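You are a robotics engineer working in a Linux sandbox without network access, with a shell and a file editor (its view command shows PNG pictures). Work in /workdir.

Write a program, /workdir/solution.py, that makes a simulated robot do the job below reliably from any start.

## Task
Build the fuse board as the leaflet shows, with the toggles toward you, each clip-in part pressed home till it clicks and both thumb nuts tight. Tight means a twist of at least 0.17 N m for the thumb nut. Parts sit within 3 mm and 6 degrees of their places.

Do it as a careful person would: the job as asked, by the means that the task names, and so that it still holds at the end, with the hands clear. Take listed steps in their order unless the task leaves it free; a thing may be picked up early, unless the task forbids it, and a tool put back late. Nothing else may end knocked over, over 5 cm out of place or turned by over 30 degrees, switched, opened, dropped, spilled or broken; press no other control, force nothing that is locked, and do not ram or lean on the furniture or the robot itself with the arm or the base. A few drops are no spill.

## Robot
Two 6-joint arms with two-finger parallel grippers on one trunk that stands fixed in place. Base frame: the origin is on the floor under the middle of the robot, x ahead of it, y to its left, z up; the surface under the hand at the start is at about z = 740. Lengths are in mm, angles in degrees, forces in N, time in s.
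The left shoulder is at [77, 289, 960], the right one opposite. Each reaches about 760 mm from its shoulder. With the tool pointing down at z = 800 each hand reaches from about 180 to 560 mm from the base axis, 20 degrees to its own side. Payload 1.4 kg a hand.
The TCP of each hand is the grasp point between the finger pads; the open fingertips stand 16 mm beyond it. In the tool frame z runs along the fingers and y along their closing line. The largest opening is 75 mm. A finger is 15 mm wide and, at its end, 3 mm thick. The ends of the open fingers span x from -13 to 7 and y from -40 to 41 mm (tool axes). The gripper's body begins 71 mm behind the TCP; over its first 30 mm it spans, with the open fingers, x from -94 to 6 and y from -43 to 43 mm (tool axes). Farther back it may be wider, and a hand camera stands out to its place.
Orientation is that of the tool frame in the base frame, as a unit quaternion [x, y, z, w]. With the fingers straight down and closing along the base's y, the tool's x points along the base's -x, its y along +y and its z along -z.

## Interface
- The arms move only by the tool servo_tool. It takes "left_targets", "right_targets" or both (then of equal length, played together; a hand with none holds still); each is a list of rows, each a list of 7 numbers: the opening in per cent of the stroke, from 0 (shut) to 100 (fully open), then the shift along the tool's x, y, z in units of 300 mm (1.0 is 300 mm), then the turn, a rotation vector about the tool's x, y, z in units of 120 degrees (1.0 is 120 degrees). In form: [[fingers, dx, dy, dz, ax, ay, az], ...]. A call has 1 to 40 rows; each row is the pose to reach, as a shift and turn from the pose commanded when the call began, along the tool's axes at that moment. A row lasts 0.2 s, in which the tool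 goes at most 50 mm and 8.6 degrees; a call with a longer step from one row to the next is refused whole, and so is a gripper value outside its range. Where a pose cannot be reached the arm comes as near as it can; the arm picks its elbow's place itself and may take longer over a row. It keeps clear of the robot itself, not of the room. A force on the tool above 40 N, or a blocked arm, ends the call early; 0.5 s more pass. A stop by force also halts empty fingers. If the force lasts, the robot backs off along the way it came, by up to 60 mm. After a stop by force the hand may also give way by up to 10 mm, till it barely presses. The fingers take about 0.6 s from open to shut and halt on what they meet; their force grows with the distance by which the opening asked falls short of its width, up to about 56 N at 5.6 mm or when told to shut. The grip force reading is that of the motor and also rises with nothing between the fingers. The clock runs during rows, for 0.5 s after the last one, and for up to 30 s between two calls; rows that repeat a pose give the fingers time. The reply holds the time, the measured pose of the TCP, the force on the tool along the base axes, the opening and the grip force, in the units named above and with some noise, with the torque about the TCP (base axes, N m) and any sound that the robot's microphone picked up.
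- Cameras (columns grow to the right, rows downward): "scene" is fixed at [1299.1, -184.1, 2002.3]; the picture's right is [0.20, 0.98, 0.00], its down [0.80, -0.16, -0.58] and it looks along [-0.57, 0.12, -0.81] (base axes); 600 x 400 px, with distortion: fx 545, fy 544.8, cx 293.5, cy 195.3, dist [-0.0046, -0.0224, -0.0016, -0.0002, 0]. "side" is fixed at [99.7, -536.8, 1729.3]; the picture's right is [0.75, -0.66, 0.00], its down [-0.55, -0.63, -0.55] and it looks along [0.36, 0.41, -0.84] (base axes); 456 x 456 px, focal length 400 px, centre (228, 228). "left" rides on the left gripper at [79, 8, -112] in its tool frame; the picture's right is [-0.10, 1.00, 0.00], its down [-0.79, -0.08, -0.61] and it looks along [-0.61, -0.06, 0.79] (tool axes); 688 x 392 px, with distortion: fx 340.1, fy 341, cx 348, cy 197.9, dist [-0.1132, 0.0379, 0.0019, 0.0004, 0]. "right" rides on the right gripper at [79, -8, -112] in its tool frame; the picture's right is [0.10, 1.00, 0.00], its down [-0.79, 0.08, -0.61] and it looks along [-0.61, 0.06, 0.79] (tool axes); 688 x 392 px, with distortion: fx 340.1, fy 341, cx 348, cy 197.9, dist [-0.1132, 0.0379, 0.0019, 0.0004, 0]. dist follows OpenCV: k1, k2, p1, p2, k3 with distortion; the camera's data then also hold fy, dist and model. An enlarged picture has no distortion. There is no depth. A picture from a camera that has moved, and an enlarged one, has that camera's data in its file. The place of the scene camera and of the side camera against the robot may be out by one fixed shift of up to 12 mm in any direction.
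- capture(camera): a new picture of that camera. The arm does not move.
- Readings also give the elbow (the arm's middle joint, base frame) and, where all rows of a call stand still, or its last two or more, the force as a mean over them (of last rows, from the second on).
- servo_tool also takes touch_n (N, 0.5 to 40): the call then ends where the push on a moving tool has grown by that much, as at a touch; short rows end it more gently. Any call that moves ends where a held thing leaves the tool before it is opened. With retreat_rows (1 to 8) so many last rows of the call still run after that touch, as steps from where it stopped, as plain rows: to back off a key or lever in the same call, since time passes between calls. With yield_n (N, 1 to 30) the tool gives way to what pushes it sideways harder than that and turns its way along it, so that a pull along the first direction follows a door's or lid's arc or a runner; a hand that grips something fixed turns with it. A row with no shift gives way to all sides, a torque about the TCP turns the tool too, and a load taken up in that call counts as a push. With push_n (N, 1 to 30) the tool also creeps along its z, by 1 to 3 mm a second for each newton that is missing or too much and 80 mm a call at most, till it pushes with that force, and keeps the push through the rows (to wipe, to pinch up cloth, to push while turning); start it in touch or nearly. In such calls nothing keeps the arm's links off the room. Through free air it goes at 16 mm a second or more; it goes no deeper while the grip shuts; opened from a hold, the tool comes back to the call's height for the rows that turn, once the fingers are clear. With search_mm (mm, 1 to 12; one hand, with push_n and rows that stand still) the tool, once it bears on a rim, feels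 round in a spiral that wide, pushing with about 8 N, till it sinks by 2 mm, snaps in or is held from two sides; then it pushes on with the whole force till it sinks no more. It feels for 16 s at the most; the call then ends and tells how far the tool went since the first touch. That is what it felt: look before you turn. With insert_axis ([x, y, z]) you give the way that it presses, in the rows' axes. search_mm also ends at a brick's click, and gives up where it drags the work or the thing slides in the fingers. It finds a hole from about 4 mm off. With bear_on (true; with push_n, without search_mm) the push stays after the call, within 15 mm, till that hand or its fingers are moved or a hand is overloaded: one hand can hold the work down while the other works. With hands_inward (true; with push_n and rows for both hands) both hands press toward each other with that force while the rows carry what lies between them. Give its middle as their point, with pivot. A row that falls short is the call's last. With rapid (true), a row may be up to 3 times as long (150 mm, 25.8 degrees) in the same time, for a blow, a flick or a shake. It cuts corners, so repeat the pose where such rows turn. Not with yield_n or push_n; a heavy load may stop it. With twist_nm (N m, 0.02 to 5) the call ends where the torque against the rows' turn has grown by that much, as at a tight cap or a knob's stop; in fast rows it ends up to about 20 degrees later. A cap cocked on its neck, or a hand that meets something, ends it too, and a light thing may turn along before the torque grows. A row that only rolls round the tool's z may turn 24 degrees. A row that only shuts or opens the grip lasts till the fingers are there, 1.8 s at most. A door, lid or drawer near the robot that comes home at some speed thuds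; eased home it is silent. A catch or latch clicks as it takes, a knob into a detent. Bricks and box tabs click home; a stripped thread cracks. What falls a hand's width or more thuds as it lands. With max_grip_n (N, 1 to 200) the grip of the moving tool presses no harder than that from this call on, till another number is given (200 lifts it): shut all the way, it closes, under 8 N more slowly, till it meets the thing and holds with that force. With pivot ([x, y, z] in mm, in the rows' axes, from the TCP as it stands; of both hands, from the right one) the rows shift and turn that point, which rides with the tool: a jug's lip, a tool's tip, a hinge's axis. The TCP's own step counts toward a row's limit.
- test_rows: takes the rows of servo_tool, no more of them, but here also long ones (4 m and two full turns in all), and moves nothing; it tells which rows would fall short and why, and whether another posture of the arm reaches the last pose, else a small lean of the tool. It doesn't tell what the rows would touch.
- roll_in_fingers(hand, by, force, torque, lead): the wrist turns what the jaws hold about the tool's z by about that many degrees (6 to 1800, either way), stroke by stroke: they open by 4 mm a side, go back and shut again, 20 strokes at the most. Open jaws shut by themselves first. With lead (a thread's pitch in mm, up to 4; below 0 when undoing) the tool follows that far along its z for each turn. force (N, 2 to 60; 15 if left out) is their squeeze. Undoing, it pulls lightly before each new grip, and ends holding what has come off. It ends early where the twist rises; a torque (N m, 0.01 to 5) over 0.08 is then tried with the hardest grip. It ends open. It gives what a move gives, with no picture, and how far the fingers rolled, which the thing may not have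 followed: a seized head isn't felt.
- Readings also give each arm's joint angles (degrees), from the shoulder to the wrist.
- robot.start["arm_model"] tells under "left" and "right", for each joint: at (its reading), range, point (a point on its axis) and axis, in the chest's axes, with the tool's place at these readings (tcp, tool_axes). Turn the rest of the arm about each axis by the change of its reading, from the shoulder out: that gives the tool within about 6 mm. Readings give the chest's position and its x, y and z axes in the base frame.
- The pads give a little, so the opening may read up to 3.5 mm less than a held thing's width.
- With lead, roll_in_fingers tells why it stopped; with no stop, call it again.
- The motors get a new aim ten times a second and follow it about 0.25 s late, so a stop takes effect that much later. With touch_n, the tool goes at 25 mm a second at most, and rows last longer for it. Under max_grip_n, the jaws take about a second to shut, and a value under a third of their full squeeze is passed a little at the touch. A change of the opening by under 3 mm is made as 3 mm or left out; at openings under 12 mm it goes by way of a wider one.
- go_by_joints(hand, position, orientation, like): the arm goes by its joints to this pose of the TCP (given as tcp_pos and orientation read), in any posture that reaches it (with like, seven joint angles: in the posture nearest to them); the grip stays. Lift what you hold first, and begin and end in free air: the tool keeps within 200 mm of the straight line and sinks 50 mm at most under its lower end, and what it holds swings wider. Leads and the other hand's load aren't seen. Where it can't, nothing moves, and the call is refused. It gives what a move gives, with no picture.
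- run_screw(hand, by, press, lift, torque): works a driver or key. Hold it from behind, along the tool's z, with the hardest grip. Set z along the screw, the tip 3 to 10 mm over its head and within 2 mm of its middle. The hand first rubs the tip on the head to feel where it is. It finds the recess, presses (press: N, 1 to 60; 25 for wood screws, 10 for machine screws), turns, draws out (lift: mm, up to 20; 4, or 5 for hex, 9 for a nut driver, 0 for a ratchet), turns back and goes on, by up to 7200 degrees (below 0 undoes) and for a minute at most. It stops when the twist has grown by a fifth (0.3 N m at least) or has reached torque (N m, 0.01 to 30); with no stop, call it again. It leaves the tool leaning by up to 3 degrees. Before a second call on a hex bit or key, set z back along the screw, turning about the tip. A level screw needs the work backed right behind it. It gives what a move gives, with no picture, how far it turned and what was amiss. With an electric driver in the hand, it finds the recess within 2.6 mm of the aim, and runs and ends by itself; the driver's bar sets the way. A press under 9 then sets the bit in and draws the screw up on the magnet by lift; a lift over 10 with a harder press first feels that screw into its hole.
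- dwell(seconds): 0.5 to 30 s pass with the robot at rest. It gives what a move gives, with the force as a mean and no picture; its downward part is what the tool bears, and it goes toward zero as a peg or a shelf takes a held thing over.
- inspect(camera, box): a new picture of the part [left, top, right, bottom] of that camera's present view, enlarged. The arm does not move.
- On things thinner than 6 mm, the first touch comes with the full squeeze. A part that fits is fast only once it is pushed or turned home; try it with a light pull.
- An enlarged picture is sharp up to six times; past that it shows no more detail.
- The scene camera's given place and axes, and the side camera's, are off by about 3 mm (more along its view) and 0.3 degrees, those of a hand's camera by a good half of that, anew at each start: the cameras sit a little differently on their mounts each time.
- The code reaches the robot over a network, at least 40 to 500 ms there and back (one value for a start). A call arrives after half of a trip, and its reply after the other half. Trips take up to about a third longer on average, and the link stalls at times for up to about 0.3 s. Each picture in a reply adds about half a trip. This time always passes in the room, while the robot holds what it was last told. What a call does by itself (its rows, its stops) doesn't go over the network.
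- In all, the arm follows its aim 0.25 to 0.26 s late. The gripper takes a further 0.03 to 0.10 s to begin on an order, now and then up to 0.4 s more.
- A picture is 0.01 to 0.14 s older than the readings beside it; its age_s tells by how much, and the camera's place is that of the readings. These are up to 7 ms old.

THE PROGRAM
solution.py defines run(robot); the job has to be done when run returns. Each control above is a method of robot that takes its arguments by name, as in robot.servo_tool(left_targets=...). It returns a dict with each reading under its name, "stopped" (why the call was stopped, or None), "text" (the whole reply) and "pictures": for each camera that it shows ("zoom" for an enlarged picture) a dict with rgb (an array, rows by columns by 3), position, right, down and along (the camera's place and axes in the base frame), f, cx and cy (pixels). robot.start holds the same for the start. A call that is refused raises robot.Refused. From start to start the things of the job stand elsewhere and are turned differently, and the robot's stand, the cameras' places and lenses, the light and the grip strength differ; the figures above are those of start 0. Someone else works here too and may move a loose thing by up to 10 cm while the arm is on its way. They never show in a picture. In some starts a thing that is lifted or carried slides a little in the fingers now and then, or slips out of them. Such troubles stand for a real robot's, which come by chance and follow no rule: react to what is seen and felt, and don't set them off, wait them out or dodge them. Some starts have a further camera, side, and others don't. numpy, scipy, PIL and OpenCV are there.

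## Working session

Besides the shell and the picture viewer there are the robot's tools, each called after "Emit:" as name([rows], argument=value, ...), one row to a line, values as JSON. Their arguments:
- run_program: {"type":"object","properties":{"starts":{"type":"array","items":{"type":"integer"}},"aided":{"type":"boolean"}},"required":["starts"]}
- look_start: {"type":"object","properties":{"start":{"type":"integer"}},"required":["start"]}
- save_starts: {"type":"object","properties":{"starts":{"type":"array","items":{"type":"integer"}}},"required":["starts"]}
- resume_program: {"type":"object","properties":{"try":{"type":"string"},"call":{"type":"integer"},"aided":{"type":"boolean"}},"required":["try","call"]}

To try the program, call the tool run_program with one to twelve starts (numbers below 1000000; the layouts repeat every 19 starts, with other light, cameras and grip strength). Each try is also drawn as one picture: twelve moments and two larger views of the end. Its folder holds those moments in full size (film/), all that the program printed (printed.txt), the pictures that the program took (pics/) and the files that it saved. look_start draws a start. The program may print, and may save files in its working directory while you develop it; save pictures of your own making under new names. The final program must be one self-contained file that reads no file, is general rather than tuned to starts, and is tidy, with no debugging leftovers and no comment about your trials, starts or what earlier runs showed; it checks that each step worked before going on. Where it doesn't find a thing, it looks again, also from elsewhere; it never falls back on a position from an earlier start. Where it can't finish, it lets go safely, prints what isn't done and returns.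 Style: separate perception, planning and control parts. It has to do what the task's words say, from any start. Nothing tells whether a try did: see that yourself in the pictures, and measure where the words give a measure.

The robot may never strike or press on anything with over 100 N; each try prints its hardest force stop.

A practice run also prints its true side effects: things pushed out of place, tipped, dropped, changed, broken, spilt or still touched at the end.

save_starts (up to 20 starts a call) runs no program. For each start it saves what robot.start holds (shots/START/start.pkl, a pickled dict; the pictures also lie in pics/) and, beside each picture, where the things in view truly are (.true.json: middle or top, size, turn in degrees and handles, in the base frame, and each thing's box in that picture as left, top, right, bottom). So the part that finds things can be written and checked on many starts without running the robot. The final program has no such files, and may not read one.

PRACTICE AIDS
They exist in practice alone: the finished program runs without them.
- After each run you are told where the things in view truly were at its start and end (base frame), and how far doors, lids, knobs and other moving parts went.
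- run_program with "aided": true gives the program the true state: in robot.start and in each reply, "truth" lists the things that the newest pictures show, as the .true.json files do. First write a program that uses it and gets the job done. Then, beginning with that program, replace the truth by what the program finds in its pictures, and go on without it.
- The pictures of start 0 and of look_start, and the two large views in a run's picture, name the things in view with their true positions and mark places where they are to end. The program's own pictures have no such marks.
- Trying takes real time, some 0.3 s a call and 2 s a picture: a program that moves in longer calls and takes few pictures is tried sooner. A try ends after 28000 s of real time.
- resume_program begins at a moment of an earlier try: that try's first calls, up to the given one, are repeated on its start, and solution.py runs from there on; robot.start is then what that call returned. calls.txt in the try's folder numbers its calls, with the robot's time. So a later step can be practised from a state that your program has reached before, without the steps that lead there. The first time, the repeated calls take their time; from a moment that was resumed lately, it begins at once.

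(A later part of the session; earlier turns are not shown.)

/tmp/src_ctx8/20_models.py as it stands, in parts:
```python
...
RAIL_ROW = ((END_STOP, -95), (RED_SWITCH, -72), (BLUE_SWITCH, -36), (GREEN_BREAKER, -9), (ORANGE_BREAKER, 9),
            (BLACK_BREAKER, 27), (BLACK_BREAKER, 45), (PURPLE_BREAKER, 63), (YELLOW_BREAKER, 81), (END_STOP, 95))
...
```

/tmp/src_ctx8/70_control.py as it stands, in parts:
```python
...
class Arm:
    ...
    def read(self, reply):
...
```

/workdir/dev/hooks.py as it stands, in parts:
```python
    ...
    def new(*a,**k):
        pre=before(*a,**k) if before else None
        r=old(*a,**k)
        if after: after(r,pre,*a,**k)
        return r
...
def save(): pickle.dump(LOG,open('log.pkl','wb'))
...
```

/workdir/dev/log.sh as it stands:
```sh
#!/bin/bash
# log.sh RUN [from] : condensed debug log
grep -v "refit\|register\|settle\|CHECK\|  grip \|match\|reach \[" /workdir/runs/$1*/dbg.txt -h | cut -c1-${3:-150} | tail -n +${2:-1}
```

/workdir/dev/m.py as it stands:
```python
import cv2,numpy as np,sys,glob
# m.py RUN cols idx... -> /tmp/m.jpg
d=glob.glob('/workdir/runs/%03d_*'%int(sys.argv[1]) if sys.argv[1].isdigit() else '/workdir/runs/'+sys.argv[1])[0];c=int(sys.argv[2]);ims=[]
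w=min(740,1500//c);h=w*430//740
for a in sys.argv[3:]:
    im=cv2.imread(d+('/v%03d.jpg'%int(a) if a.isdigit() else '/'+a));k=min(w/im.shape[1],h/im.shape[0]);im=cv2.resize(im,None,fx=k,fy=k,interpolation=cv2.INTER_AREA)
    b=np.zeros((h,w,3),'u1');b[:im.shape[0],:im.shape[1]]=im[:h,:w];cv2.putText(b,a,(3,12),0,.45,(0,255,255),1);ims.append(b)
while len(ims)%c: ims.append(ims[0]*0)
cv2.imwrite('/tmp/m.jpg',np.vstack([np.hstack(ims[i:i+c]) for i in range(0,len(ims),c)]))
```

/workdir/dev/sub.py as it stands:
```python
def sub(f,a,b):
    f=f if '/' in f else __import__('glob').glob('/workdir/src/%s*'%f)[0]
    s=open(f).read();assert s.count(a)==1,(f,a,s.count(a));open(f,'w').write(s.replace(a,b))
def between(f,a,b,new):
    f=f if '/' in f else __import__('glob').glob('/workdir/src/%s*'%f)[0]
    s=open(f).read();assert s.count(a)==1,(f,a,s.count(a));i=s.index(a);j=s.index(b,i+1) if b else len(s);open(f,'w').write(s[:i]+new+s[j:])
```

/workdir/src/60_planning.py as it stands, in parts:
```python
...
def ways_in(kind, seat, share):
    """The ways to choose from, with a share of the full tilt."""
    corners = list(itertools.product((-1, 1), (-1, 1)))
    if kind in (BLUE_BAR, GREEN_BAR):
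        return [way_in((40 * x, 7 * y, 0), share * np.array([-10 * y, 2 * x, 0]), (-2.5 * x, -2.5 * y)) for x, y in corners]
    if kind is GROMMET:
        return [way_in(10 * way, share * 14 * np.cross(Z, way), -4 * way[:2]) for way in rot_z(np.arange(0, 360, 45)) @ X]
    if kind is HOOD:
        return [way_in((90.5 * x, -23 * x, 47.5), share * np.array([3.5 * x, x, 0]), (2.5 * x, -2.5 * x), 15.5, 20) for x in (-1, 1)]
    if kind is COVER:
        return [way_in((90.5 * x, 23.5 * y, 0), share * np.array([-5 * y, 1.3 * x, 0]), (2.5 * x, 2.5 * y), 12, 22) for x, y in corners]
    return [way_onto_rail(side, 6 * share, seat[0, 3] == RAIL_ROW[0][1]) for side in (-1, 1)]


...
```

```bash
cd /workdir; for s in 0 13; do echo == $s; dev/log.sh 045_start$s | tail -n 60; done
```

```text
== 0
    at [-13.  -12.9   9.7   4.2   1.9  -0. ] [-2.4, 1.5, 10.5] 
    at [-7.7  3.9  7.3  6.9  1.5  0.2] [-9.2, 4.0, 6.0] 
    at [-10.1   1.8   5.2   0.4   1.7   0. ] [-6.0, 0.5, 4.5] 
    anchor [0.2, -2.8, 29.6] clicks 3
TROUBLE the end stop did not click ['carry_out', 'clip_in']
MOVE end stop left seat 0.9 at [487. 104.] grip [-0.4 -3.8 33.1] [-0.   0.2 -1. ] [ 0.  -1.  -0.2] 10.2 goal [483.8  94.9 758.4] 1s
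    measured [ 3.9 -3.5 58.9  4.2 -0.3  0.4]
    at [ 5.1 -2.5 19.7  6.2  0.1  0.1] [0.4, 0.1, 1.8] [27. 44. 83. 38. 98. 27.]
    measured [ 4.3 -2.2 19.6  6.5 -0.3 -0.5]
    at [-10.   -4.4  17.5   5.5   1.6   0.6] [-5.5, 3.0, 0.0] 
    at [-13.4 -10.2   9.7   4.4   2.3   0.6] [-1.5, 1.2, 11.5] 
    at [-9.3  3.   8.2  6.7  1.9  0.8] [-9.5, 4.6, 8.0] 
    at [-10.2   1.3   5.7   0.4   2.    0.2] [-5.3, 1.3, 6.0] 
    anchor [3.9, -4.4, 29.8] clicks 3
TROUBLE the end stop did not click ['carry_out', 'clip_in']
MOVE end stop left seat 1.1 at [486. 103.] grip [-0.6 -4.1 32.7] [-0.   0.2 -1. ] [ 0.  -1.  -0.2] 10.2 goal [483.8  94.9 758.4] 1s
    measured [ 4.8 -2.3 58.1  5.3  0.3  1. ]
    at [ 4.8 -4.8 16.3  5.9  0.1 -0.3] [0.8, 0.3, 0.6] [27. 44. 84. 37. 98. 26.]
    measured [ 3.9 -4.4 16.   7.3 -0.2 -1. ]
    measured [ 4.5 -2.2 18.3  6.2 -0.1 -0.2]
    at [-9.3 -0.3 17.3  6.1  1.2  0.4] [5.9, -3.7, -1.8] 
    at [-12.5  -6.    9.7   5.2   2.    0.3] [-0.3, 0.5, 10.5] 
    at [-9.4  3.7  7.5  6.7  1.8  0.4] [-8.6, 5.3, 6.8] 
    at [-10.4   2.3   5.3   0.5   1.9   0.2] [-3.8, 0.1, 5.4] 
    anchor [-0.6, -3.5, 30.4] clicks 3
TROUBLE the end stop did not click ['carry_out', 'clip_in']
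MOVE end stop left seat 1.0 at [487. 105.] grip [-0.7 -3.9 32.9] [-0.   0.2 -1. ] [ 0.  -1.  -0.2] 10.2 goal [483.8  94.9 758.4] 1s
    measured [ 4.  -3.4 59.4  4.4  0.4  1.2]
    at [ 4.5 -3.  17.9  5.9  0.1  0. ] [-0.2, 0.2, 1.8] [27. 44. 84. 37. 98. 27.]
    measured [ 3.3 -2.6 17.7  7.  -0.   0.2]
    at [-9.3 -3.9 17.6  5.4  1.3  0.4] [-5.5, 2.1, 0.6] 
    at [-12.5  -9.   10.1   4.4   2.    0.4] [0.2, 1.0, 10.4] 
    at [-8.3  3.7  7.7  6.7  1.5  0.5] [-10.8, 4.0, 6.1] 
    at [-10.    2.1   5.4   0.4   1.7   0.2] [-6.2, 0.3, 6.4] 
      said[554] stopped in row 11 (left hand): the arm was blocked; the commanded pose is now the measured one
    anchor [-1.7, 1.2, 5.2] clicks 3
e 2523, in run
    try: _run(robot)
         ~~~~^^^^^^^
  File "solution.py", line 2517, in run
    if i in STEPS: job.install(kind,seat)
                   ~~~~~~~~~~~^^^^^^^^^^^
  File "solution.py", line 2427, in new
    r=old(*a,**k)
  File "solution.py", line 2392, in install
    self.pursue(lambda: self.filled(seat), plan, 8)
    ~~~~~~~~~~~^^^^^^^^^^^^^^^^^^^^^^^^^^^^^^^^^^^^
  File "solution.py", line 2372, in pursue
    raise trouble or Trouble('it took too many moves')
  File "solution.py", line 2367, in pursue
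    self.carry_out(*plan())
    ~~~~~~~~~~~~~~^^^^^^^^^
  File "solution.py", line 2427, in new
    r=old(*a,**k)
  File "solution.py", line 2346, in carry_out
    return fit(move.arm, inverse(self.scene.board) @ move.goal)
  File "solution.py", line 2189, in clip_in
    raise Trouble(f'the {part.kind.name} did not click')
<run_path>.Trouble: the end stop did not click

== 13
    measured [ 5.1 -2.  20.5  6.2  0.2 -0. ]
    at [-4.5 -5.6 14.7  5.   0.7  0.4] [0.5, -0.9, 1.5] 
    at [-3.1 -6.   9.6  4.4  0.1  0.9] [-3.0, 4.7, 9.3] 
    at [-5.1  2.2  7.2  6.   0.5  0.8] [-10.0, 3.6, 9.2] 
    at [-6.2  1.3  4.8 -0.2  0.6  0.7] [-6.1, 0.8, 8.6] 
    anchor [-7.0, 9.8, 31.7] clicks 3
TROUBLE the end stop did not click ['carry_out', 'clip_in']
MOVE end stop left seat 3.2 at [484.  98.] grip [-15.    0.   25.7] [ 0.8  0.  -0.6] [-0.6  0.  -0.8] 47.9 goal [484.3  95.  758.5] 1s
    measured [ 4.4 -1.3 57.   6.1  0.2  0.1]
    at [ 4.7 -1.3 18.7  6.5  0.1 -0. ] [0.8, -0.3, 3.0] [ 12.  40. 105.  13.  36. -70.]
    measured [ 5.3 -1.2 19.1  6.6  0.2 -0.1]
    at [-3.3 -4.4 16.4  5.6  0.6  0.4] [-0.3, -1.2, 0.3] 
    at [-1.6 -8.2 10.   4.6 -0.1  0.1] [-3.2, 3.3, 9.3] 
    at [-5.4  1.6  7.3  5.9  1.   0.6] [-10.6, 4.4, 10.2] 
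    at [-6.1  0.6  5.6 -0.1  0.8  0.7] [-6.0, 0.7, 8.6] 
    anchor [-5.7, 10.9, 33.6] clicks 3
TROUBLE the end stop did not click ['carry_out', 'clip_in']
MOVE end stop left seat 3.2 at [484.  98.] grip [-15.1   0.   25.5] [ 0.8  0.  -0.6] [-0.6  0.  -0.8] 47.9 goal [484.3  95.  758.5] 1s
    measured [ 5.  -2.3 57.9  5.9  0.3  0. ]
    at [ 5.6 -2.6 19.2  6.1  0.3 -0.1] [1.1, 1.0, 1.7] [ 11.  40. 105.  13.  36. -70.]
    measured [ 5.8 -2.8 18.6  5.9 -0.1 -0.2]
    at [-4.5 -4.6 17.9  5.5  0.3  0.3] [4.1, -0.6, -2.0] 
    at [-3.6 -7.7 10.1  4.2 -0.1  0.7] [-3.7, 5.0, 9.5] 
    at [-7.   0.9  7.   5.6  1.4  0.9] [-12.1, 3.7, 11.0] 
    at [-7.3  0.6  5.3 -0.7  0.9  0.9] [-6.6, 0.9, 8.3] 
    anchor [-6.8, 10.1, 32.3] clicks 3
TROUBLE the end stop did not click ['carry_out', 'clip_in']
MOVE end stop left seat 3.3 at [483. 100.] grip [-15.1   0.   25.4] [ 0.8  0.  -0.5] [-0.5  0.  -0.8] 47.9 goal [484.3  95.  758.5] 1s
    measured [ 4.7 -4.6 55.4  5.5  0.6 -0. ]
    at [ 5.3 -1.8 20.3  6.2  0.1 -0.1] [0.2, -0.4, 2.3] [ 11.  40. 105.  13.  36. -70.]
    measured [ 5.5 -1.8 20.   6.1  0.  -0.1]
    at [-4.6 -3.5 17.5  5.3  0.4  0.7] [0.1, -1.7, 0.9] 
    at [-3.4 -5.4  9.5  5.1 -0.1  0.5] [-3.5, 3.7, 9.8] 
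    at [-5.9  1.9  7.2  6.   0.8  0.9] [-12.0, 3.9, 11.6] 
    at [-7.   1.1  5.6 -0.3  0.6  0.8] [-5.8, 1.2, 7.4] 
    anchor [-7.0, 10.0, 31.7] clicks 3
e 2523, in run
    try: _run(robot)
         ~~~~^^^^^^^
  File "solution.py", line 2517, in run
    if i in STEPS: job.install(kind,seat)
                   ~~~~~~~~~~~^^^^^^^^^^^
  File "solution.py", line 2427, in new
    r=old(*a,**k)
  File "solution.py", line 2392, in install
    self.pursue(lambda: self.filled(seat), plan, 8)
    ~~~~~~~~~~~^^^^^^^^^^^^^^^^^^^^^^^^^^^^^^^^^^^^
  File "solution.py", line 2372, in pursue
    raise trouble or Trouble('it took too many moves')
  File "solution.py", line 2367, in pursue
    self.carry_out(*plan())
    ~~~~~~~~~~~~~~^^^^^^^^^
  File "solution.py", line 2427, in new
    r=old(*a,**k)
  File "solution.py", line 2346, in carry_out
    return fit(move.arm, inverse(self.scene.board) @ move.goal)
  File "solution.py", line 2189, in clip_in
    raise Trouble(f'the {part.kind.name} did not click')
<run_path>.Trouble: the end stop did not click
```

```bash
cd /workdir; echo == 14; dev/log.sh 045_start14 1 200 | grep -v "^    at\|measured" | head -70; echo == 7; dev/log.sh 045_start7 1 170| grep -v "^    at\|measured\|anchor\|again\|snap" | head -120
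```

```text
== 14
    anchor [0.5, 0.2, -0.6] clicks 0
    anchor [0.9, -1.0, -0.2] clicks 0
stock [('hoho', 668, 313), ('clco', 461, 267), ('resw', 579, -283), ('blsw', 419, -557), ('orbr', 519, -212), ('pubr', 469, -291), ('grbr', 502, -399), ('yebr', 577, -492), ('blbr', 481, -441), ('blbr
STEP 0 blue terminal bar
MOVE blue terminal bar right drag 41.0 at [ 802. -371.] grip [ 1.9 16.5 -2.6] [-0.8 -0.4  0.5] [-0.5  0.  -0.8] 0 goal [ 771.  -399.6  746.9] 33s
    anchor [9.3, 2.0, 0.4] clicks 0
    search blue terminal bar [ 771. -393.  747.] -> [ 796. -374.  747.] [ 0.  1. -0.] TRUE-est [ 2.9 -0.3 -0. ] tilt 90 yaw 140.0
MOVE blue terminal bar right drag 40.6 at [ 796. -374.] grip [40.2 21.5 -0.4] [-0.6 -0.6  0.4] [ 0.8 -0.4  0.5] 0 goal [ 704.3 -351.1  747. ] 1s
TROUBLE the right hand cannot reach a pose ['carry_out', 'drag', 'reach', 'move', 'line', 'posture']
MOVE blue terminal bar right drag 40.0 at [ 798. -373.] grip [41.8 19.5  1.5] [-0.6 -0.6  0.4] [ 0.6 -0.   0.8] 0 goal [ 765.5 -327.8  746.5] 1s
    anchor [-0.5, 0.1, 1.5] clicks 0
MOVE blue terminal bar right drag 39.2 at [ 797. -373.] grip [40.5 19.5  3.2] [-0.6 -0.6  0.4] [ 0.6 -0.   0.8] 0 goal [ 751.3 -336.   746.4] 1s
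    anchor [6.7, -3.7, 2.2] clicks 0
    search blue terminal bar [ 754. -333.  747.] -> [ 797. -374.  747.] [ 0.  1. -0.] TRUE-est [ 2.1 -0.1 -0.1] tilt 90 yaw 140.0
MOVE blue terminal bar right drag 39.2 at [ 797. -374.] grip [40.6 19.5  3.3] [-0.6 -0.6  0.4] [0.6 0.  0.8] 0 goal [ 751.3 -336.7  747.1] 1s
    anchor [6.8, -3.1, 1.2] clicks 0
    search blue terminal bar [ 751. -330.  747.] -> [ 798. -374.  747.] [ 0.  1. -0.] TRUE-est [ 0.9 -0.3 -0. ] tilt 90 yaw 140.0
MOVE blue terminal bar right drag 39.4 at [ 798. -374.] grip [40.5 19.5  3.3] [-0.6 -0.6  0.4] [ 0.6 -0.   0.8] 0 goal [ 752.4 -336.5  747. ] 1s
    anchor [7.1, -2.8, 0.1] clicks 0
    search blue terminal bar [ 750. -327.  747.] -> [ 798. -374.  747.] [ 0.  1. -0.] TRUE-est [ 0.9 -0.2 -0. ] tilt 90 yaw 140.0
MOVE blue terminal bar right drag 39.4 at [ 798. -374.] grip [40.5 19.5  3.2] [-0.6 -0.6  0.4] [ 0.6 -0.   0.8] 0 goal [ 752.4 -336.6  747. ] 1s
    anchor [6.6, -3.6, 0.9] clicks 0
    search blue terminal bar [ 750. -331.  747.] -> [ 797. -374.  747.] [ 0.  1. -0.] TRUE-est [ 1.9 -0.1 -0. ] tilt 90 yaw 140.0
MOVE blue terminal bar right drag 40.9 at [ 797. -374.] grip [ 2.6 17.6 -2.5] [-0.7 -0.5  0.5] [-0.6 -0.  -0.8] 0 goal [ 759.6 -380.1  747. ] 1s
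    anchor [8.7, -1.2, 0.3] clicks 0
    search blue terminal bar [ 760. -372.  747.] -> [ 797. -374.  747.] [-0.  1. -0.] TRUE-est [2.8 0.2 0. ] tilt 90 yaw 140.0
MOVE blue terminal bar right drag 39.3 at [ 797. -374.] grip [40.4 19.5  2.9] [-0.6 -0.6  0.4] [0.6 0.  0.8] 0 goal [ 751.5 -336.9  747. ] 1s
    anchor [6.4, -2.8, 1.0] clicks 0
    search blue terminal bar [ 752. -328.  747.] -> [ 797. -374.  747.] [ 0.  1. -0.] TRUE-est [ 2.6 -0.2 -0.1] tilt 90 yaw 140.0
MOVE blue terminal bar right drag 39.3 at [ 797. -374.] grip [40.5 19.5  3.2] [-0.6 -0.6  0.4] [0.6 0.  0.8] 0 goal [ 751.8 -336.6  747.1] 1s
    anchor [0.3, -1.0, 1.1] clicks 0
MOVE blue terminal bar right drag 39.4 at [ 798. -373.] grip [40.5 19.5  3.1] [-0.6 -0.6  0.4] [ 0.6 -0.   0.8] 0 goal [ 752.2 -335.9  746.9] 1s
    anchor [6.3, -2.8, -0.2] clicks 0
    search blue terminal bar [ 750. -328.  747.] -> [ 798. -374.  747.] [ 0.  1. -0.] TRUE-est [ 2.  -0.3 -0.1] tilt 90 yaw 140.0
MOVE blue terminal bar right drag 39.4 at [ 798. -374.] grip [43.8 19.5  1.9] [-0.6 -0.6  0.4] [0.6 0.  0.8] 0 goal [ 752.3 -336.5  747.1] 1s
    anchor [5.8, -3.9, 2.0] clicks 0
    search blue terminal bar [ 751. -332.  747.] -> [ 799. -374.  747.] [ 0.  1. -0.] TRUE-est [ 1.  -0.5  0. ] tilt 90 yaw 140.0
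MOVE blue terminal bar right drag 39.6 at [ 799. -374.] grip [43.8 19.5  2. ] [-0.6 -0.6  0.4] [0.6 0.  0.8] 0 goal [ 753.3 -336.4  747. ] 1s
    anchor [0.1, -1.4, 2.1] clicks 0
MOVE blue terminal bar right drag 39.3 at [ 797. -373.] grip [43.7 19.5  1.8] [-0.6 -0.6  0.4] [ 0.6 -0.   0.8] 0 goal [ 751.6 -335.5  746.8] 1s
    anchor [7.0, -3.8, 0.7] clicks 0
    search blue terminal bar [ 751. -332.  747.] -> [ 798. -374.  747.] [ 0.  1. -0.] TRUE-est [2.  0.1 0.1] tilt 90 yaw 140.0
MOVE blue terminal bar right drag 41.5 at [ 798. -374.] grip [ 2.4 17.6 -2.5] [-0.7 -0.5  0.5] [-0.6  0.  -0.8] 0 goal [ 760.4 -380.3  746.9] 1s
    anchor [10.2, -1.2, 1.0] clicks 0
    search blue terminal bar [ 761. -374.  746.] -> [ 798. -374.  747.] [ 0.  1. -0.] TRUE-est [ 2.5 -0.1 -0. ] tilt 90 yaw 139.0
MOVE blue terminal bar right drag 39.4 at [ 798. -374.] grip [43.5 19.5  1.4] [-0.6 -0.6  0.4] [ 0.6 -0.   0.8] 0 goal [ 751.7 -336.5  747. ] 1s
    anchor [6.6, -2.3, 0.5] clicks 0
    search blue terminal bar [ 751. -329.  747.] -> [ 798. -374.  747.] [ 0.  1. -0.] TRUE-est [ 2.1  0.  -0.1] tilt 90 yaw 139.0
MOVE blue terminal bar right drag 39.9 at [ 798. -374.] grip [39.3 19.5 -0.7] [-0.6 -0.6  0.4] [ 0.6 -0.   0.8] 0 goal [ 765.5 -328.5  747.1] 1s
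    anchor [5.1, -4.0, 1.7] clicks 0
    search blue terminal bar [ 765. -322.  747.] -> [ 799. -374.  747.] [ 0.  1. -0.] TRUE-est [1.8 0.3 0. ] tilt 90 yaw 139.0
MOVE blue terminal bar right drag 39.6 at [ 799. -374.] grip [41.6 19.5  1.1] [-0.6 -0.6  0.4] [ 0.6 -0.   0.8] 0 goal [ 753.4 -336.9  747. ] 1s
    anchor [6.9, -3.8, 0.8] clicks 0
    search blue terminal bar [ 751. -330.  747.] -> [ 800. -374.  747.] [-0.  1. -0.] TRUE-est [0.6 0.5 0. ] tilt 90 yaw 139.0
MOVE blue terminal bar right drag 39.8 at [ 800. -374.] grip [43.5 19.5  1.5] [-0.6 -0.6  0.4] [0.6 0.  0.8] 0 goal [ 754.6 -337.1  747. ] 1s
    anchor [6.7, -4.5, 0.6] clicks 0
    search blue terminal bar [ 753. -333.  747.] -> [ 799. -374.  747.] [ 0.  1. -0.] TRUE-est [ 2.2  0.2 -0. ] tilt 90 yaw 139.0
MOVE blue terminal bar right drag 39.5 at [ 799. -374.] grip [41.6 19.5  1.1] [-0.6 -0.6  0.4] [0.6 0.  0.8] 0 goal [ 753.1 -336.9  747. ] 1s
    anchor [6.1, -3.0, -0.2] clicks 0
    search blue terminal bar [ 753. -330.  747.] -> [ 801. -375.  747.] [ 0.  1. -0.] TRUE-est [ 0.3 -0.5 -0. ] tilt 90 yaw 139.0
MOVE blue terminal bar right drag 41.1 at [ 801. -375.] grip [31.9 20.7 -4.1] [-0.7 -0.6  0.5] [ 0.7 -0.4  0.5] 0 goal [ 768.3 -329.   747. ] 1s
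    anchor [5.8, -4.9, 0.8] clicks 0
    search blue terminal bar [ 765. -321.  746.] -> [ 800. -374.  747.] [ 0.  1. -0.] TRUE-est [ 1.3 -0.   0. ] tilt 90 yaw 139.0
MOVE blue terminal bar right drag 41.6 at [ 800. -374.] grip [29.5 20.7 -2.7] [-0.7 -0.6  0.5] [ 0.7 -0.4  0.5] 0 goal [ 767.1 -328.3  747. ] 1s
    anchor [5.9, -3.2, 1.2] clicks 0
    search blue terminal bar [ 767. -323.  746.] -> [ 800. -374.  747.] [ 0.  1. -0.] TRUE-est [ 1.2 -0.3  0.1] tilt 90 yaw 139.0
MOVE blue terminal bar right drag 39.7 at [ 800. -374.] grip [43.4 19.5  1.2] [-0.6 -0.6  0.4] [ 0.6 -0.   0.8] 0 goal [ 753.8 -336.3  746.9] 1s
    anchor [0.9, -0.1, 0.7] clicks 0
MOVE blue terminal bar right drag 39.6 at [ 799. -373.] grip [41.5 19.5  0.9] [-0.6 -0.6  0.4] [ 0.6 -0.   0.8] 0 goal [ 753.3 -335.6  746.8] 1s
    anchor [6.5, -3.7, 2.4] clicks 0
== 7
stock [('hoho', 774, 390), ('clco', 542, 302), ('blsw', 649, -203), ('resw', 376, 34), ('pubr', 457, -202), ('orbr', 488, -151), ('grbr', 540, -289), ('blbr', 653, -337),
MOVE end stop left drag 37.2 at [721. -32.] grip [-17.4  13.1  41.3] [ 0.6 -0.  -0.8] [-0.  1. -0.] 0 goal [698.9  73.1 744.9] 25s
    search end stop [683.  88. 745.] -> [685.  84. 745.] [-1.  0. -0.] TRUE-est [0.3 1.5 0.3] tilt 90 yaw 152.0
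MOVE end stop left set down 14.7 at [685.  84.] grip [-13.6   0.   38. ] [ 0.8  0.  -0.6] [0.6 0.  0.8] 48.0 goal [386.2 616.2 744.9] 1s
STEP 0 blue terminal bar
MOVE blue terminal bar right hand over 6.3 at [ 254. -187.] grip [ 25.  -13.   11.8] [0. 1. 0.] [-1.  0.  0.] 23.6 goal [341.4  -6.5 930. ] 4s
MOVE blue terminal bar left seat 1.1 at [338.   3.] grip [ 1.8 -0.3 25. ] [-0.  0. -1.] [ 1.  0. -0.] 14.0 goal [462.2  95.3 756.9] 1s
STEP 1 green terminal bar
MOVE green terminal bar right hand over 8.1 at [ 269. -381.] grip [26.2 13.1 11.8] [-0.1 -1.   0. ] [-1.   0.1  0. ] 23.6 goal [377.2  72.5 951.1] 4s
MOVE green terminal bar left seat 1.4 at [376.  80.] grip [ 2.5 -0.4 27.4] [-0.1  0.  -1. ] [ 1.   0.  -0.1] 13.8 goal [462.1  -0.7 757. ] 1s
STEP 2 grommet
MOVE grommet left seat 5.5 at [583. 531.] grip [-5.4  0.  25.5] [ 0.5  0.  -0.9] [-0.9  0.  -0.5] 28 goal [602.2 109.2 757. ] 7s
STEP 3 grommet
MOVE grommet left seat 6.3 at [424. 366.] grip [-5.4  0.  25.5] [ 0.5  0.  -0.9] [-0.9  0.  -0.5] 28 goal [602.1  49.2 757.1] 11s
STEP 4 grommet
MOVE grommet left seat 7.4 at [335. 257.] grip [-6.3  0.  24.7] [ 0.6  0.  -0.8] [-0.8  0.  -0.6] 28 goal [602.1 -10.8 757.1] 6s
STEP 5 end stop
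MOVE end stop left set down 8.0 at [376. 605.] grip [-14.9  -1.   21. ] [1. 0. 0.] [ 0. -1.  0.] 30.0 goal [290.7 406.2 744.9] 9s
MOVE end stop left set down 4.4 at [302. 392.] grip [14.8  0.  23.7] [-0.8  0.  -0.6] [ 0.6  0.  -0.8] 48.0 goal [373.5 603.5 740. ] 9s
MOVE end stop left seat 1.4 at [374. 604.] grip [-1.  0. 28.] [ 0.  0. -1.] [-1.  0. -0.] 48.0 goal [534.2 144.2 758.5] 6s
STEP 6 red main switch
MOVE red main switch left seat 1.7 at [376.  34.] grip [ 0.  -3.3 61.1] [ 0.   0.3 -1. ] [ 0.  -1.  -0.3] 35.6 goal [534.2 121.2 758.5] 4s
STEP 7 blue safety switch
MOVE blue safety switch right set down 9.5 at [ 649. -203.] grip [ 11.5 -40.   21.9] [-0.9  0.5  0. ] [-0.5 -0.9  0. ] 43.7 goal [ 329.  -512.7  757.8] 5s
MOVE blue safety switch right seat 5.7 at [ 362. -496.] grip [ 8.3  0.  61.2] [-0.9  0.  -0.5] [ 0.5  0.  -0.9] 45.0 goal [534.2  85.2 758.5] 1s
STEP 8 green breaker
MOVE green breaker right set down 7.0 at [ 540. -289.] grip [ 0.   8.3 33.8] [ 0.   0.1 -1. ] [ 0.  -1.  -0.1] 17.8 goal [289.  -75.9 740. ] 7s
MOVE green breaker left seat 5.1 at [287. -76.] grip [-3.1  0.  70.8] [ 0.5  0.  -0.9] [-0.9  0.  -0.5] 45.0 goal [534.1  58.2 758.5] 2s
STEP 9 orange breaker
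MOVE orange breaker right seat 6.0 at [ 488. -151.] grip [11.5  0.  63.2] [-0.7  0.  -0.7] [ 0.7  0.  -0.7] 45.0 goal [534.1  40.2 758.6] 4s
STEP 10 black breaker
MOVE black breaker right seat 6.4 at [ 478. -349.] grip [10.7  0.  64.1] [-0.6  0.  -0.8] [ 0.8  0.  -0.6] 45.0 goal [534.1  22.2 758.6] 9s
TROUBLE the black breaker lies otherwise than was thought ['carry_out', 'take', 'approach']
MOVE black breaker right seat 5.6 at [ 498. -353.] grip [11.5  0.  63.2] [-0.7  0.  -0.7] [ 0.7  0.  -0.7] 45.0 goal [534.1  22.2 758.6] 4s
STEP 11 black breaker
MOVE black breaker right set down 7.0 at [ 653. -337.] grip [ 0.  -6.3 31.5] [ 0.   0.6 -0.8] [ 0.  -0.8 -0.6] 17.8 goal [ 429.  -425.9  740. ] 6s
MOVE black breaker right seat 5.0 at [ 429. -427.] grip [11.5  0.  63.2] [-0.7  0.  -0.7] [ 0.7  0.  -0.7] 45.0 goal [534.1   4.2 758.6] 2s
STEP 12 purple breaker
MOVE purple breaker right seat 4.9 at [ 457. -202.] grip [10.7  0.  64.1] [-0.6  0.  -0.8] [ 0.8  0.  -0.6] 45.0 goal [534.1 -13.8 758.6] 4s
STEP 13 yellow breaker
MOVE yellow breaker right set down 7.6 at [ 719. -419.] grip [ 0.  -8.3 42.4] [ 0.   0.9 -0.5] [ 0.  -0.5 -0.9] 17.8 goal [ 394.  -495.9  740. ] 5s
MOVE yellow breaker right seat 4.6 at [ 395. -497.] grip [10.7  0.  64.1] [-0.6  0.  -0.8] [ 0.8  0.  -0.6] 45.0 goal [534.1 -31.8 758.6] 2s
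STEP 14 end stop
MOVE end stop right seat 5.5 at [ 417. -270.] grip [-14.8   0.   23.7] [ 0.8  0.  -0.6] [-0.6  0.  -0.8] 48.0 goal [534.1 -45.8 758.6] 2s
STEP 15 hood
MOVE hood left drag 35.6 at [774. 390.] grip [ 7.1 45.9 63.7] [ 0.3 -0.8 -0.6] [ 0.7  0.6 -0.4] 0 goal [743.9 386.6 740. ] 3s
    search hood [742. 385. 771.] -> [744. 388. 772.] [-0. -0.  1.] TRUE-est [0.4 0.5 0.2] tilt 0 yaw -104.0
MOVE clear cover left set down 3.2 at [542. 302.] grip [-73.4   0.   21.9] [ 0.4  0.  -0.9] [-0.9  0.  -0.4] 51.4 goal [ 321.8 -253.2  740. ] 3s
MOVE hood left drag 27.7 at [744. 388.] grip [ -9.9 -47.5  64.1] [-0.2  0.6 -0.8] [-0.9 -0.4 -0. ] 0 goal [594.8 369.2 739.8] 1s
    search hood [591. 367. 770.] -> [595. 376. 772.] [-0. -0.  1.] TRUE-est [0.9 0.3 0.3] tilt 0 yaw -101.0
MOVE hood left seat 1.9 at [595. 376.] grip [ 2.2 63.  69.8] [-0.1  0.  -1. ] [ 1.   0.  -0.1] 12.7 goal [534.1  49.2 757. ] 1s
STEP 16 thumb nut
MOVE thumb nut left seat 3.5 at [381. 112.] grip [ 0.2  0.  19.7] [-0.1  0.  -1. ] [-1.   0.   0.1] 24 goal [470.2 161.3 808.8] 9s
    stroke 210
    tighten 0.38
    nut seen [ 0.8 -0.1  0.9] 0.7843723130885566 v232
STEP 17 thumb nut
MOVE thumb nut left seat 10.7 at [514. 559.] grip [ 7.1  0.  19.9] [-0.7  0.  -0.7] [ 0.7  0.  -0.7] 24 goal [598.  -62.8 809.2] 6s
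TROUBLE the thumb nut lies otherwise than was thought ['carry_out', 'take', 'approach']
MOVE thumb nut left seat 10.6 at [521. 565.] grip [ 7.1  0.  19.9] [-0.7  0.  -0.7] [ 0.7  0.  -0.7] 24 goal [598.  -62.8 809.2] 2s
    stroke 45
    tighten 0.4
    nut seen [ 0.2 -0.3  1.1] 0.669971371383872 v246
STEP 18 clear cover
MOVE clear cover left seat 4.4 at [ 323. -254.] grip [-6.3  0.  20.5] [ 0.6  0.  -0.8] [-0.8  0.  -0.6] 51.4 goal [534.1  49.3 807. ] 5s
```

View /workdir/runs/045_start7/film.png

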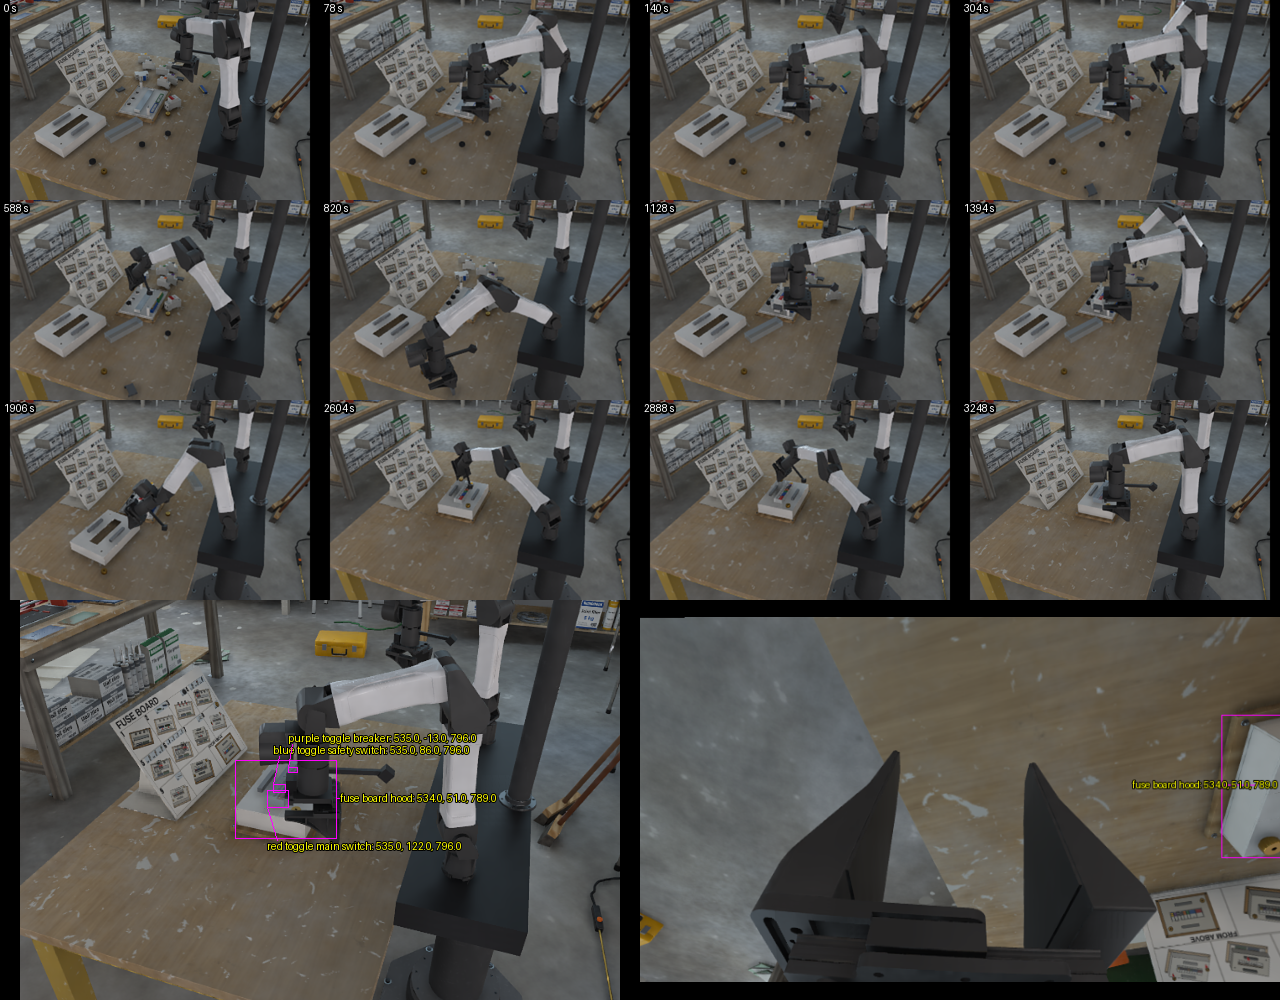

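```bash
cd /workdir; dev/log.sh 045_start7 1 170| sed -n '/^STEP 15/,$p' | grep -v again | tail -75; ls runs/045_start7/film | tail -5; ls runs/045_start7/*.jpg | tail -2
```

```text
STEP 15 hood
MOVE hood left drag 35.6 at [774. 390.] grip [ 7.1 45.9 63.7] [ 0.3 -0.8 -0.6] [ 0.7  0.6 -0.4] 0 goal [743.9 386.6 740. ] 3s
    anchor [6.8, 1.5, 3.3] clicks 8
    search hood [742. 385. 771.] -> [744. 388. 772.] [-0. -0.  1.] TRUE-est [0.4 0.5 0.2] tilt 0 yaw -104.0
MOVE clear cover left set down 3.2 at [542. 302.] grip [-73.4   0.   21.9] [ 0.4  0.  -0.9] [-0.9  0.  -0.4] 51.4 goal [ 321.8 -253.2  740. ] 3s
    anchor [1.4, -0.4, 7.1] clicks 8
MOVE hood left drag 27.7 at [744. 388.] grip [ -9.9 -47.5  64.1] [-0.2  0.6 -0.8] [-0.9 -0.4 -0. ] 0 goal [594.8 369.2 739.8] 1s
    anchor [4.6, 2.3, 4.8] clicks 8
    search hood [591. 367. 770.] -> [595. 376. 772.] [-0. -0.  1.] TRUE-est [0.9 0.3 0.3] tilt 0 yaw -101.0
MOVE hood left seat 1.9 at [595. 376.] grip [ 2.2 63.  69.8] [-0.1  0.  -1. ] [ 1.   0.  -0.1] 12.7 goal [534.1  49.2 757. ] 1s
    measured [  6.9   1.2 100.5   4.4   0.7  -0.8]
    measured [ 0.3  0.7 95.2  3.6  0.9  0.4]
    at [ 1.6 -0.3 35.1  3.4  1.2  0.1] [-0.5, 0.5, -0.4] [ 36.  49.  62.  63.  86. -54.]
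    measured [ 2.7  1.3 33.9  3.5  1.1  0. ]
    measured [ 2.7  0.8 37.4  3.4  1.  -0. ]
    at [ 2.   1.1 18.5  3.8  1.4  0.1] [0.3, -0.3, 5.5] 
    at [-5.8  5.2 18.9  3.9  1.9  0.3] [1.8, -5.9, -1.6] 
    at [-4.1  1.5 10.6  0.1  1.   0.2] [-4.9, 2.5, -1.2] 
    at [-1.3 -1.9 -3.1 -0.6  0.3  0. ] [1.7, -2.5, 5.0] 
    anchor [1.7, -2.5, 5.0] clicks 8
    anchor [-0.4, -0.8, 0.6] clicks 8
STEP 16 thumb nut
MOVE thumb nut left seat 3.5 at [381. 112.] grip [ 0.2  0.  19.7] [-0.1  0.  -1. ] [-1.   0.   0.1] 24 goal [470.2 161.3 808.8] 9s
    stroke 210
    measured [ 2.   3.7 57.6  0.5 -0.4 -0. ]
    measured [-0.2 -1.6 52.  -0.4  0.2  0.2]
    at [ 0.7  0.5 14.7  0.1  0.2 -0.2] [0.9, -0.4, 1.8] [ 12.  34.  94.  50.  84. 111.]
    measured [ 1.6  0.4 13.8 -0.   0.2 -0.1]
    measured [ 0.1  1.  13.6 -0.1  0.2 -0. ]
    at [-0.4 -1.1  5.9 -0.4  0.3 -0. ] [1.6, 1.9, 6.8] 
    at [  0.5  -2.5   4.8  -0.2   0.8 155.8] [0.6, 0.8, -10.3] 
    anchor [0.6, 0.8, -10.3] clicks 8
    anchor [-5.2, 1.9, -1.2] clicks 8
    tighten 0.38
    nut seen [ 0.8 -0.1  0.9] 0.7843723130885566 v232
STEP 17 thumb nut
MOVE thumb nut left seat 10.7 at [514. 559.] grip [ 7.1  0.  19.9] [-0.7  0.  -0.7] [ 0.7  0.  -0.7] 24 goal [598.  -62.8 809.2] 6s
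TROUBLE the thumb nut lies otherwise than was thought ['carry_out', 'take', 'approach']
MOVE thumb nut left seat 10.6 at [521. 565.] grip [ 7.1  0.  19.9] [-0.7  0.  -0.7] [ 0.7  0.  -0.7] 24 goal [598.  -62.8 809.2] 2s
    stroke 45
    measured [ 8.8 -1.6 33.1  0.8 -1.3 -0.5]
    measured [ 0.3 -0.3 29.4  0.1  0.3  0.2]
    at [ 1.5 -0.5 14.6  0.1 -0.3 -0.1] [7.8, -5.5, -0.5] [ 39.  70.  36.  35. 112.  26.]
    measured [ 1.5 -0.5 14.7  0.5 -0.3 -0.1]
    measured [ 0.4  1.  13.6  0.3  0.   0.2]
    at [ 0.8  0.5  9.8  0.5 -0.3  0.1] [7.7, -4.3, 3.3] 
    at [ -0.2   0.7  10.   -0.1  -0.4 -39.9] [1.2, -1.4, -11.4] 
    anchor [1.2, -1.4, -11.4] clicks 8
    anchor [-3.7, 0.2, 1.2] clicks 8
    tighten 0.4
    nut seen [ 0.2 -0.3  1.1] 0.669971371383872 v246
STEP 18 clear cover
MOVE clear cover left seat 4.4 at [ 323. -254.] grip [-6.3  0.  20.5] [ 0.6  0.  -0.8] [-0.8  0.  -0.6] 51.4 goal [534.1  49.3 807. ] 5s
    measured [-3.2  0.4 81.4  5.6  1.3  0.7]
    measured [ 3.  -0.8 80.1  5.   1.4  0.1]
    at [ 2.4 -3.6 36.1  4.9  1.4  0.1] [-0.1, 0.2, 0.5] [ 23.  47.  68.  46.  58. -63.]
    measured [ 2.7 -3.7 34.2  4.8  1.1  0.1]
    measured [ 3.  -0.2 42.9  5.4  1.3  0.3]
    measured [ 2.5 -2.  35.6  4.9  1.1 -0.2]
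    at [ 0.8 -3.9 18.2  4.5  1.6  0. ] [0.6, 2.3, 7.2] 
    at [-2.1 -2.5 17.5  4.7  2.   0.2] [-4.9, -0.4, 5.8] 
    at [-6.8  1.   3.2  0.3  2.3 -0. ] [-5.6, -0.1, -0.2] 
    at [-3.4 -0.1  0.5 -0.   1.2 -0.2] [2.7, 1.3, 9.8] 
      said[1304] heard: snap
    anchor [1.0, 0.2, 20.1] clicks 9
    anchor [-1.7, 0.0, 3.6] clicks 9
07_1394s.png
08_1906s.png
09_2604s.png
10_2888s.png
11_3248s.png
runs/045_start7/v259.jpg
runs/045_start7/v260.jpg
```

```bash
cd /workdir; python3 dev/m.py 045_start7 3 246 252 256 258 259 260; ls runs/045_start7/pics | tail -3; grep -c snap runs/045_start7/dbg.txt; cat runs/045_start7/printed.txt | tail -5
```

```text
972_left.png
973_zoom.json
973_zoom.png
16
```

View /tmp/m.jpg

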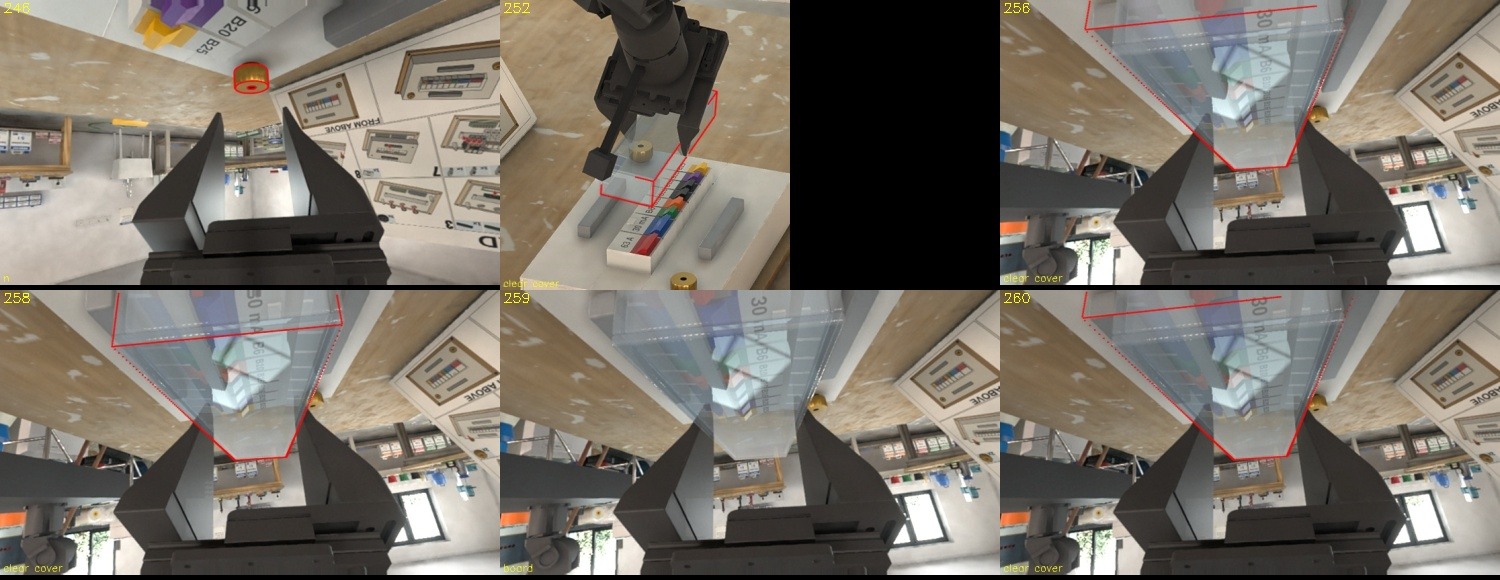

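```bash
cd /workdir; python3 - <<'E'
exec(open('dev/sub.py').read())
sub('60',"seat[0, 3] == RAIL_ROW[0][1])","seat[0, 3] < RAIL_ROW[0][1] + 1)")
E
grep -n "RAIL_ROW" src/20_models.py; head -40 runs/045_start14/dbg.txt | cut -c1-170 | tail -32; ls runs/045_start14/film runs/045_start14/*.pkl; python3 - <<'E'
from PIL import Image
import glob
fs=sorted(glob.glob('/workdir/runs/045_start14/film/*.png'))
ims=[Image.open(f) for f in fs];print(ims[0].size)
W,H=ims[0].size
M=Image.new('RGB',(W*2,H*2))
for k,i in enumerate((5,6,8,9)): M.paste(ims[i],((k%2)*W,(k//2)*H))
M.save('/tmp/m.jpg')
E
```

```text
297:RAIL_ROW = ((END_STOP, -95), (RED_SWITCH, -72), (BLUE_SWITCH, -36), (GREEN_BREAKER, -9), (ORANGE_BREAKER, 9),
301:            + [(kind, shift(x, 0, RAIL_SEAT)) for kind, x in RAIL_ROW]
    reach [-1.2 -0.   0.   0.1 -0.   0. ] q [ -1.  94.  29.  -7.  95. -87.]
    anchor [9.3, 2.0, 0.4] clicks 0
    grip right (24,) 24.0 0.1
    search blue terminal bar [ 771. -393.  747.] -> [ 796. -374.  747.] [ 0.  1. -0.] TRUE-est [ 2.9 -0.3 -0. ] tilt 90 yaw 140.0
MOVE blue terminal bar right drag 40.6 at [ 796. -374.] grip [40.2 21.5 -0.4] [-0.6 -0.6  0.4] [ 0.8 -0.4  0.5] 0 goal [ 704.3 -351.1  747. ] 1s
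    settle 2 [ 0.3 -2.6 -0.3  0.1 -0.   0.1]
TROUBLE the right hand cannot reach a pose ['carry_out', 'drag', 'reach', 'move', 'line', 'posture']
    grip right (24,) 24.0 0.0
CHECKPOINT 110 t 241.3
MOVE blue terminal bar right drag 40.0 at [ 798. -373.] grip [41.8 19.5  1.5] [-0.6 -0.6  0.4] [ 0.6 -0.   0.8] 0 goal [ 765.5 -327.8  746.5] 1s
    settle 2 [ 0.2 -1.9 -0.   0.3 -0.2 -0.4]
    reach [ 0.  -0.8  0.5  0.4 -0.1  0.1] q [-8. 81. 42.  9. 88. 88.]
      said[118] stopped in row 5 (right hand): the arm was blocked (hand on something outside); the commanded pose is now the measured one
TROUBLE stopped in row 5 (right hand): the arm was blocked (hand on something outside); the commanded pose is now the measured one ['carry_out', 'drag', 'move', 'follow',
    anchor [-0.5, 0.1, 1.5] clicks 0
    grip right (24,) 24.0 0.1
CHECKPOINT 121 t 264.1
MOVE blue terminal bar right drag 39.2 at [ 797. -373.] grip [40.5 19.5  3.2] [-0.6 -0.6  0.4] [ 0.6 -0.   0.8] 0 goal [ 751.3 -336.   746.4] 1s
    settle 2 [-2.5  3.5 -1.2 -0.6 -0.1 -0. ]
    reach [-0.8 -1.2  0.7  0.1 -0.1  0.2] q [-9. 83. 39. 10. 88. 88.]
    anchor [6.7, -3.7, 2.2] clicks 0
    grip right (24,) 24.0 0.0
    search blue terminal bar [ 754. -333.  747.] -> [ 797. -374.  747.] [ 0.  1. -0.] TRUE-est [ 2.1 -0.1 -0.1] tilt 90 yaw 140.0
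MOVE blue terminal bar right drag 39.2 at [ 797. -374.] grip [40.6 19.5  3.3] [-0.6 -0.6  0.4] [0.6 0.  0.8] 0 goal [ 751.3 -336.7  747.1] 1s
    settle 2 [-0.8  3.  -1.1 -0.7 -0.4 -0. ]
    reach [ 0.4 -0.8 -0.7  0.3  0.1 -0. ] q [-8. 81. 41.  9. 88. 89.]
    anchor [6.8, -3.1, 1.2] clicks 0
    grip right (24,) 24.0 0.1
    search blue terminal bar [ 751. -330.  747.] -> [ 798. -374.  747.] [ 0.  1. -0.] TRUE-est [ 0.9 -0.3 -0. ] tilt 90 yaw 140.0
MOVE blue terminal bar right drag 39.4 at [ 798. -374.] grip [40.5 19.5  3.3] [-0.6 -0.6  0.4] [ 0.6 -0.   0.8] 0 goal [ 752.4 -336.5  747. ] 1s
    settle 2 [-0.9 -1.1 -0.8  0.3 -0.3  0.1]
    reach [-0.3  1.2 -1.3 -0.1  0.1  0.1] q [-8. 81. 41.  9. 88. 89.]
runs/045_start14/ck110.pkl
runs/045_start14/ck121.pkl
runs/045_start14/ck267.pkl
runs/045_start14/ck323.pkl
runs/045_start14/ck533.pkl
runs/045_start14/ck80.pkl
runs/045_start14/survey80.pkl

runs/045_start14/film:
00_0s.png
01_39s.png
02_79s.png
03_133s.png
04_218s.png
05_304s.png
06_423s.png
07_589s.png
08_768s.png
09_948s.png
10_1111s.png
11_1238s.png
(640, 400)
```

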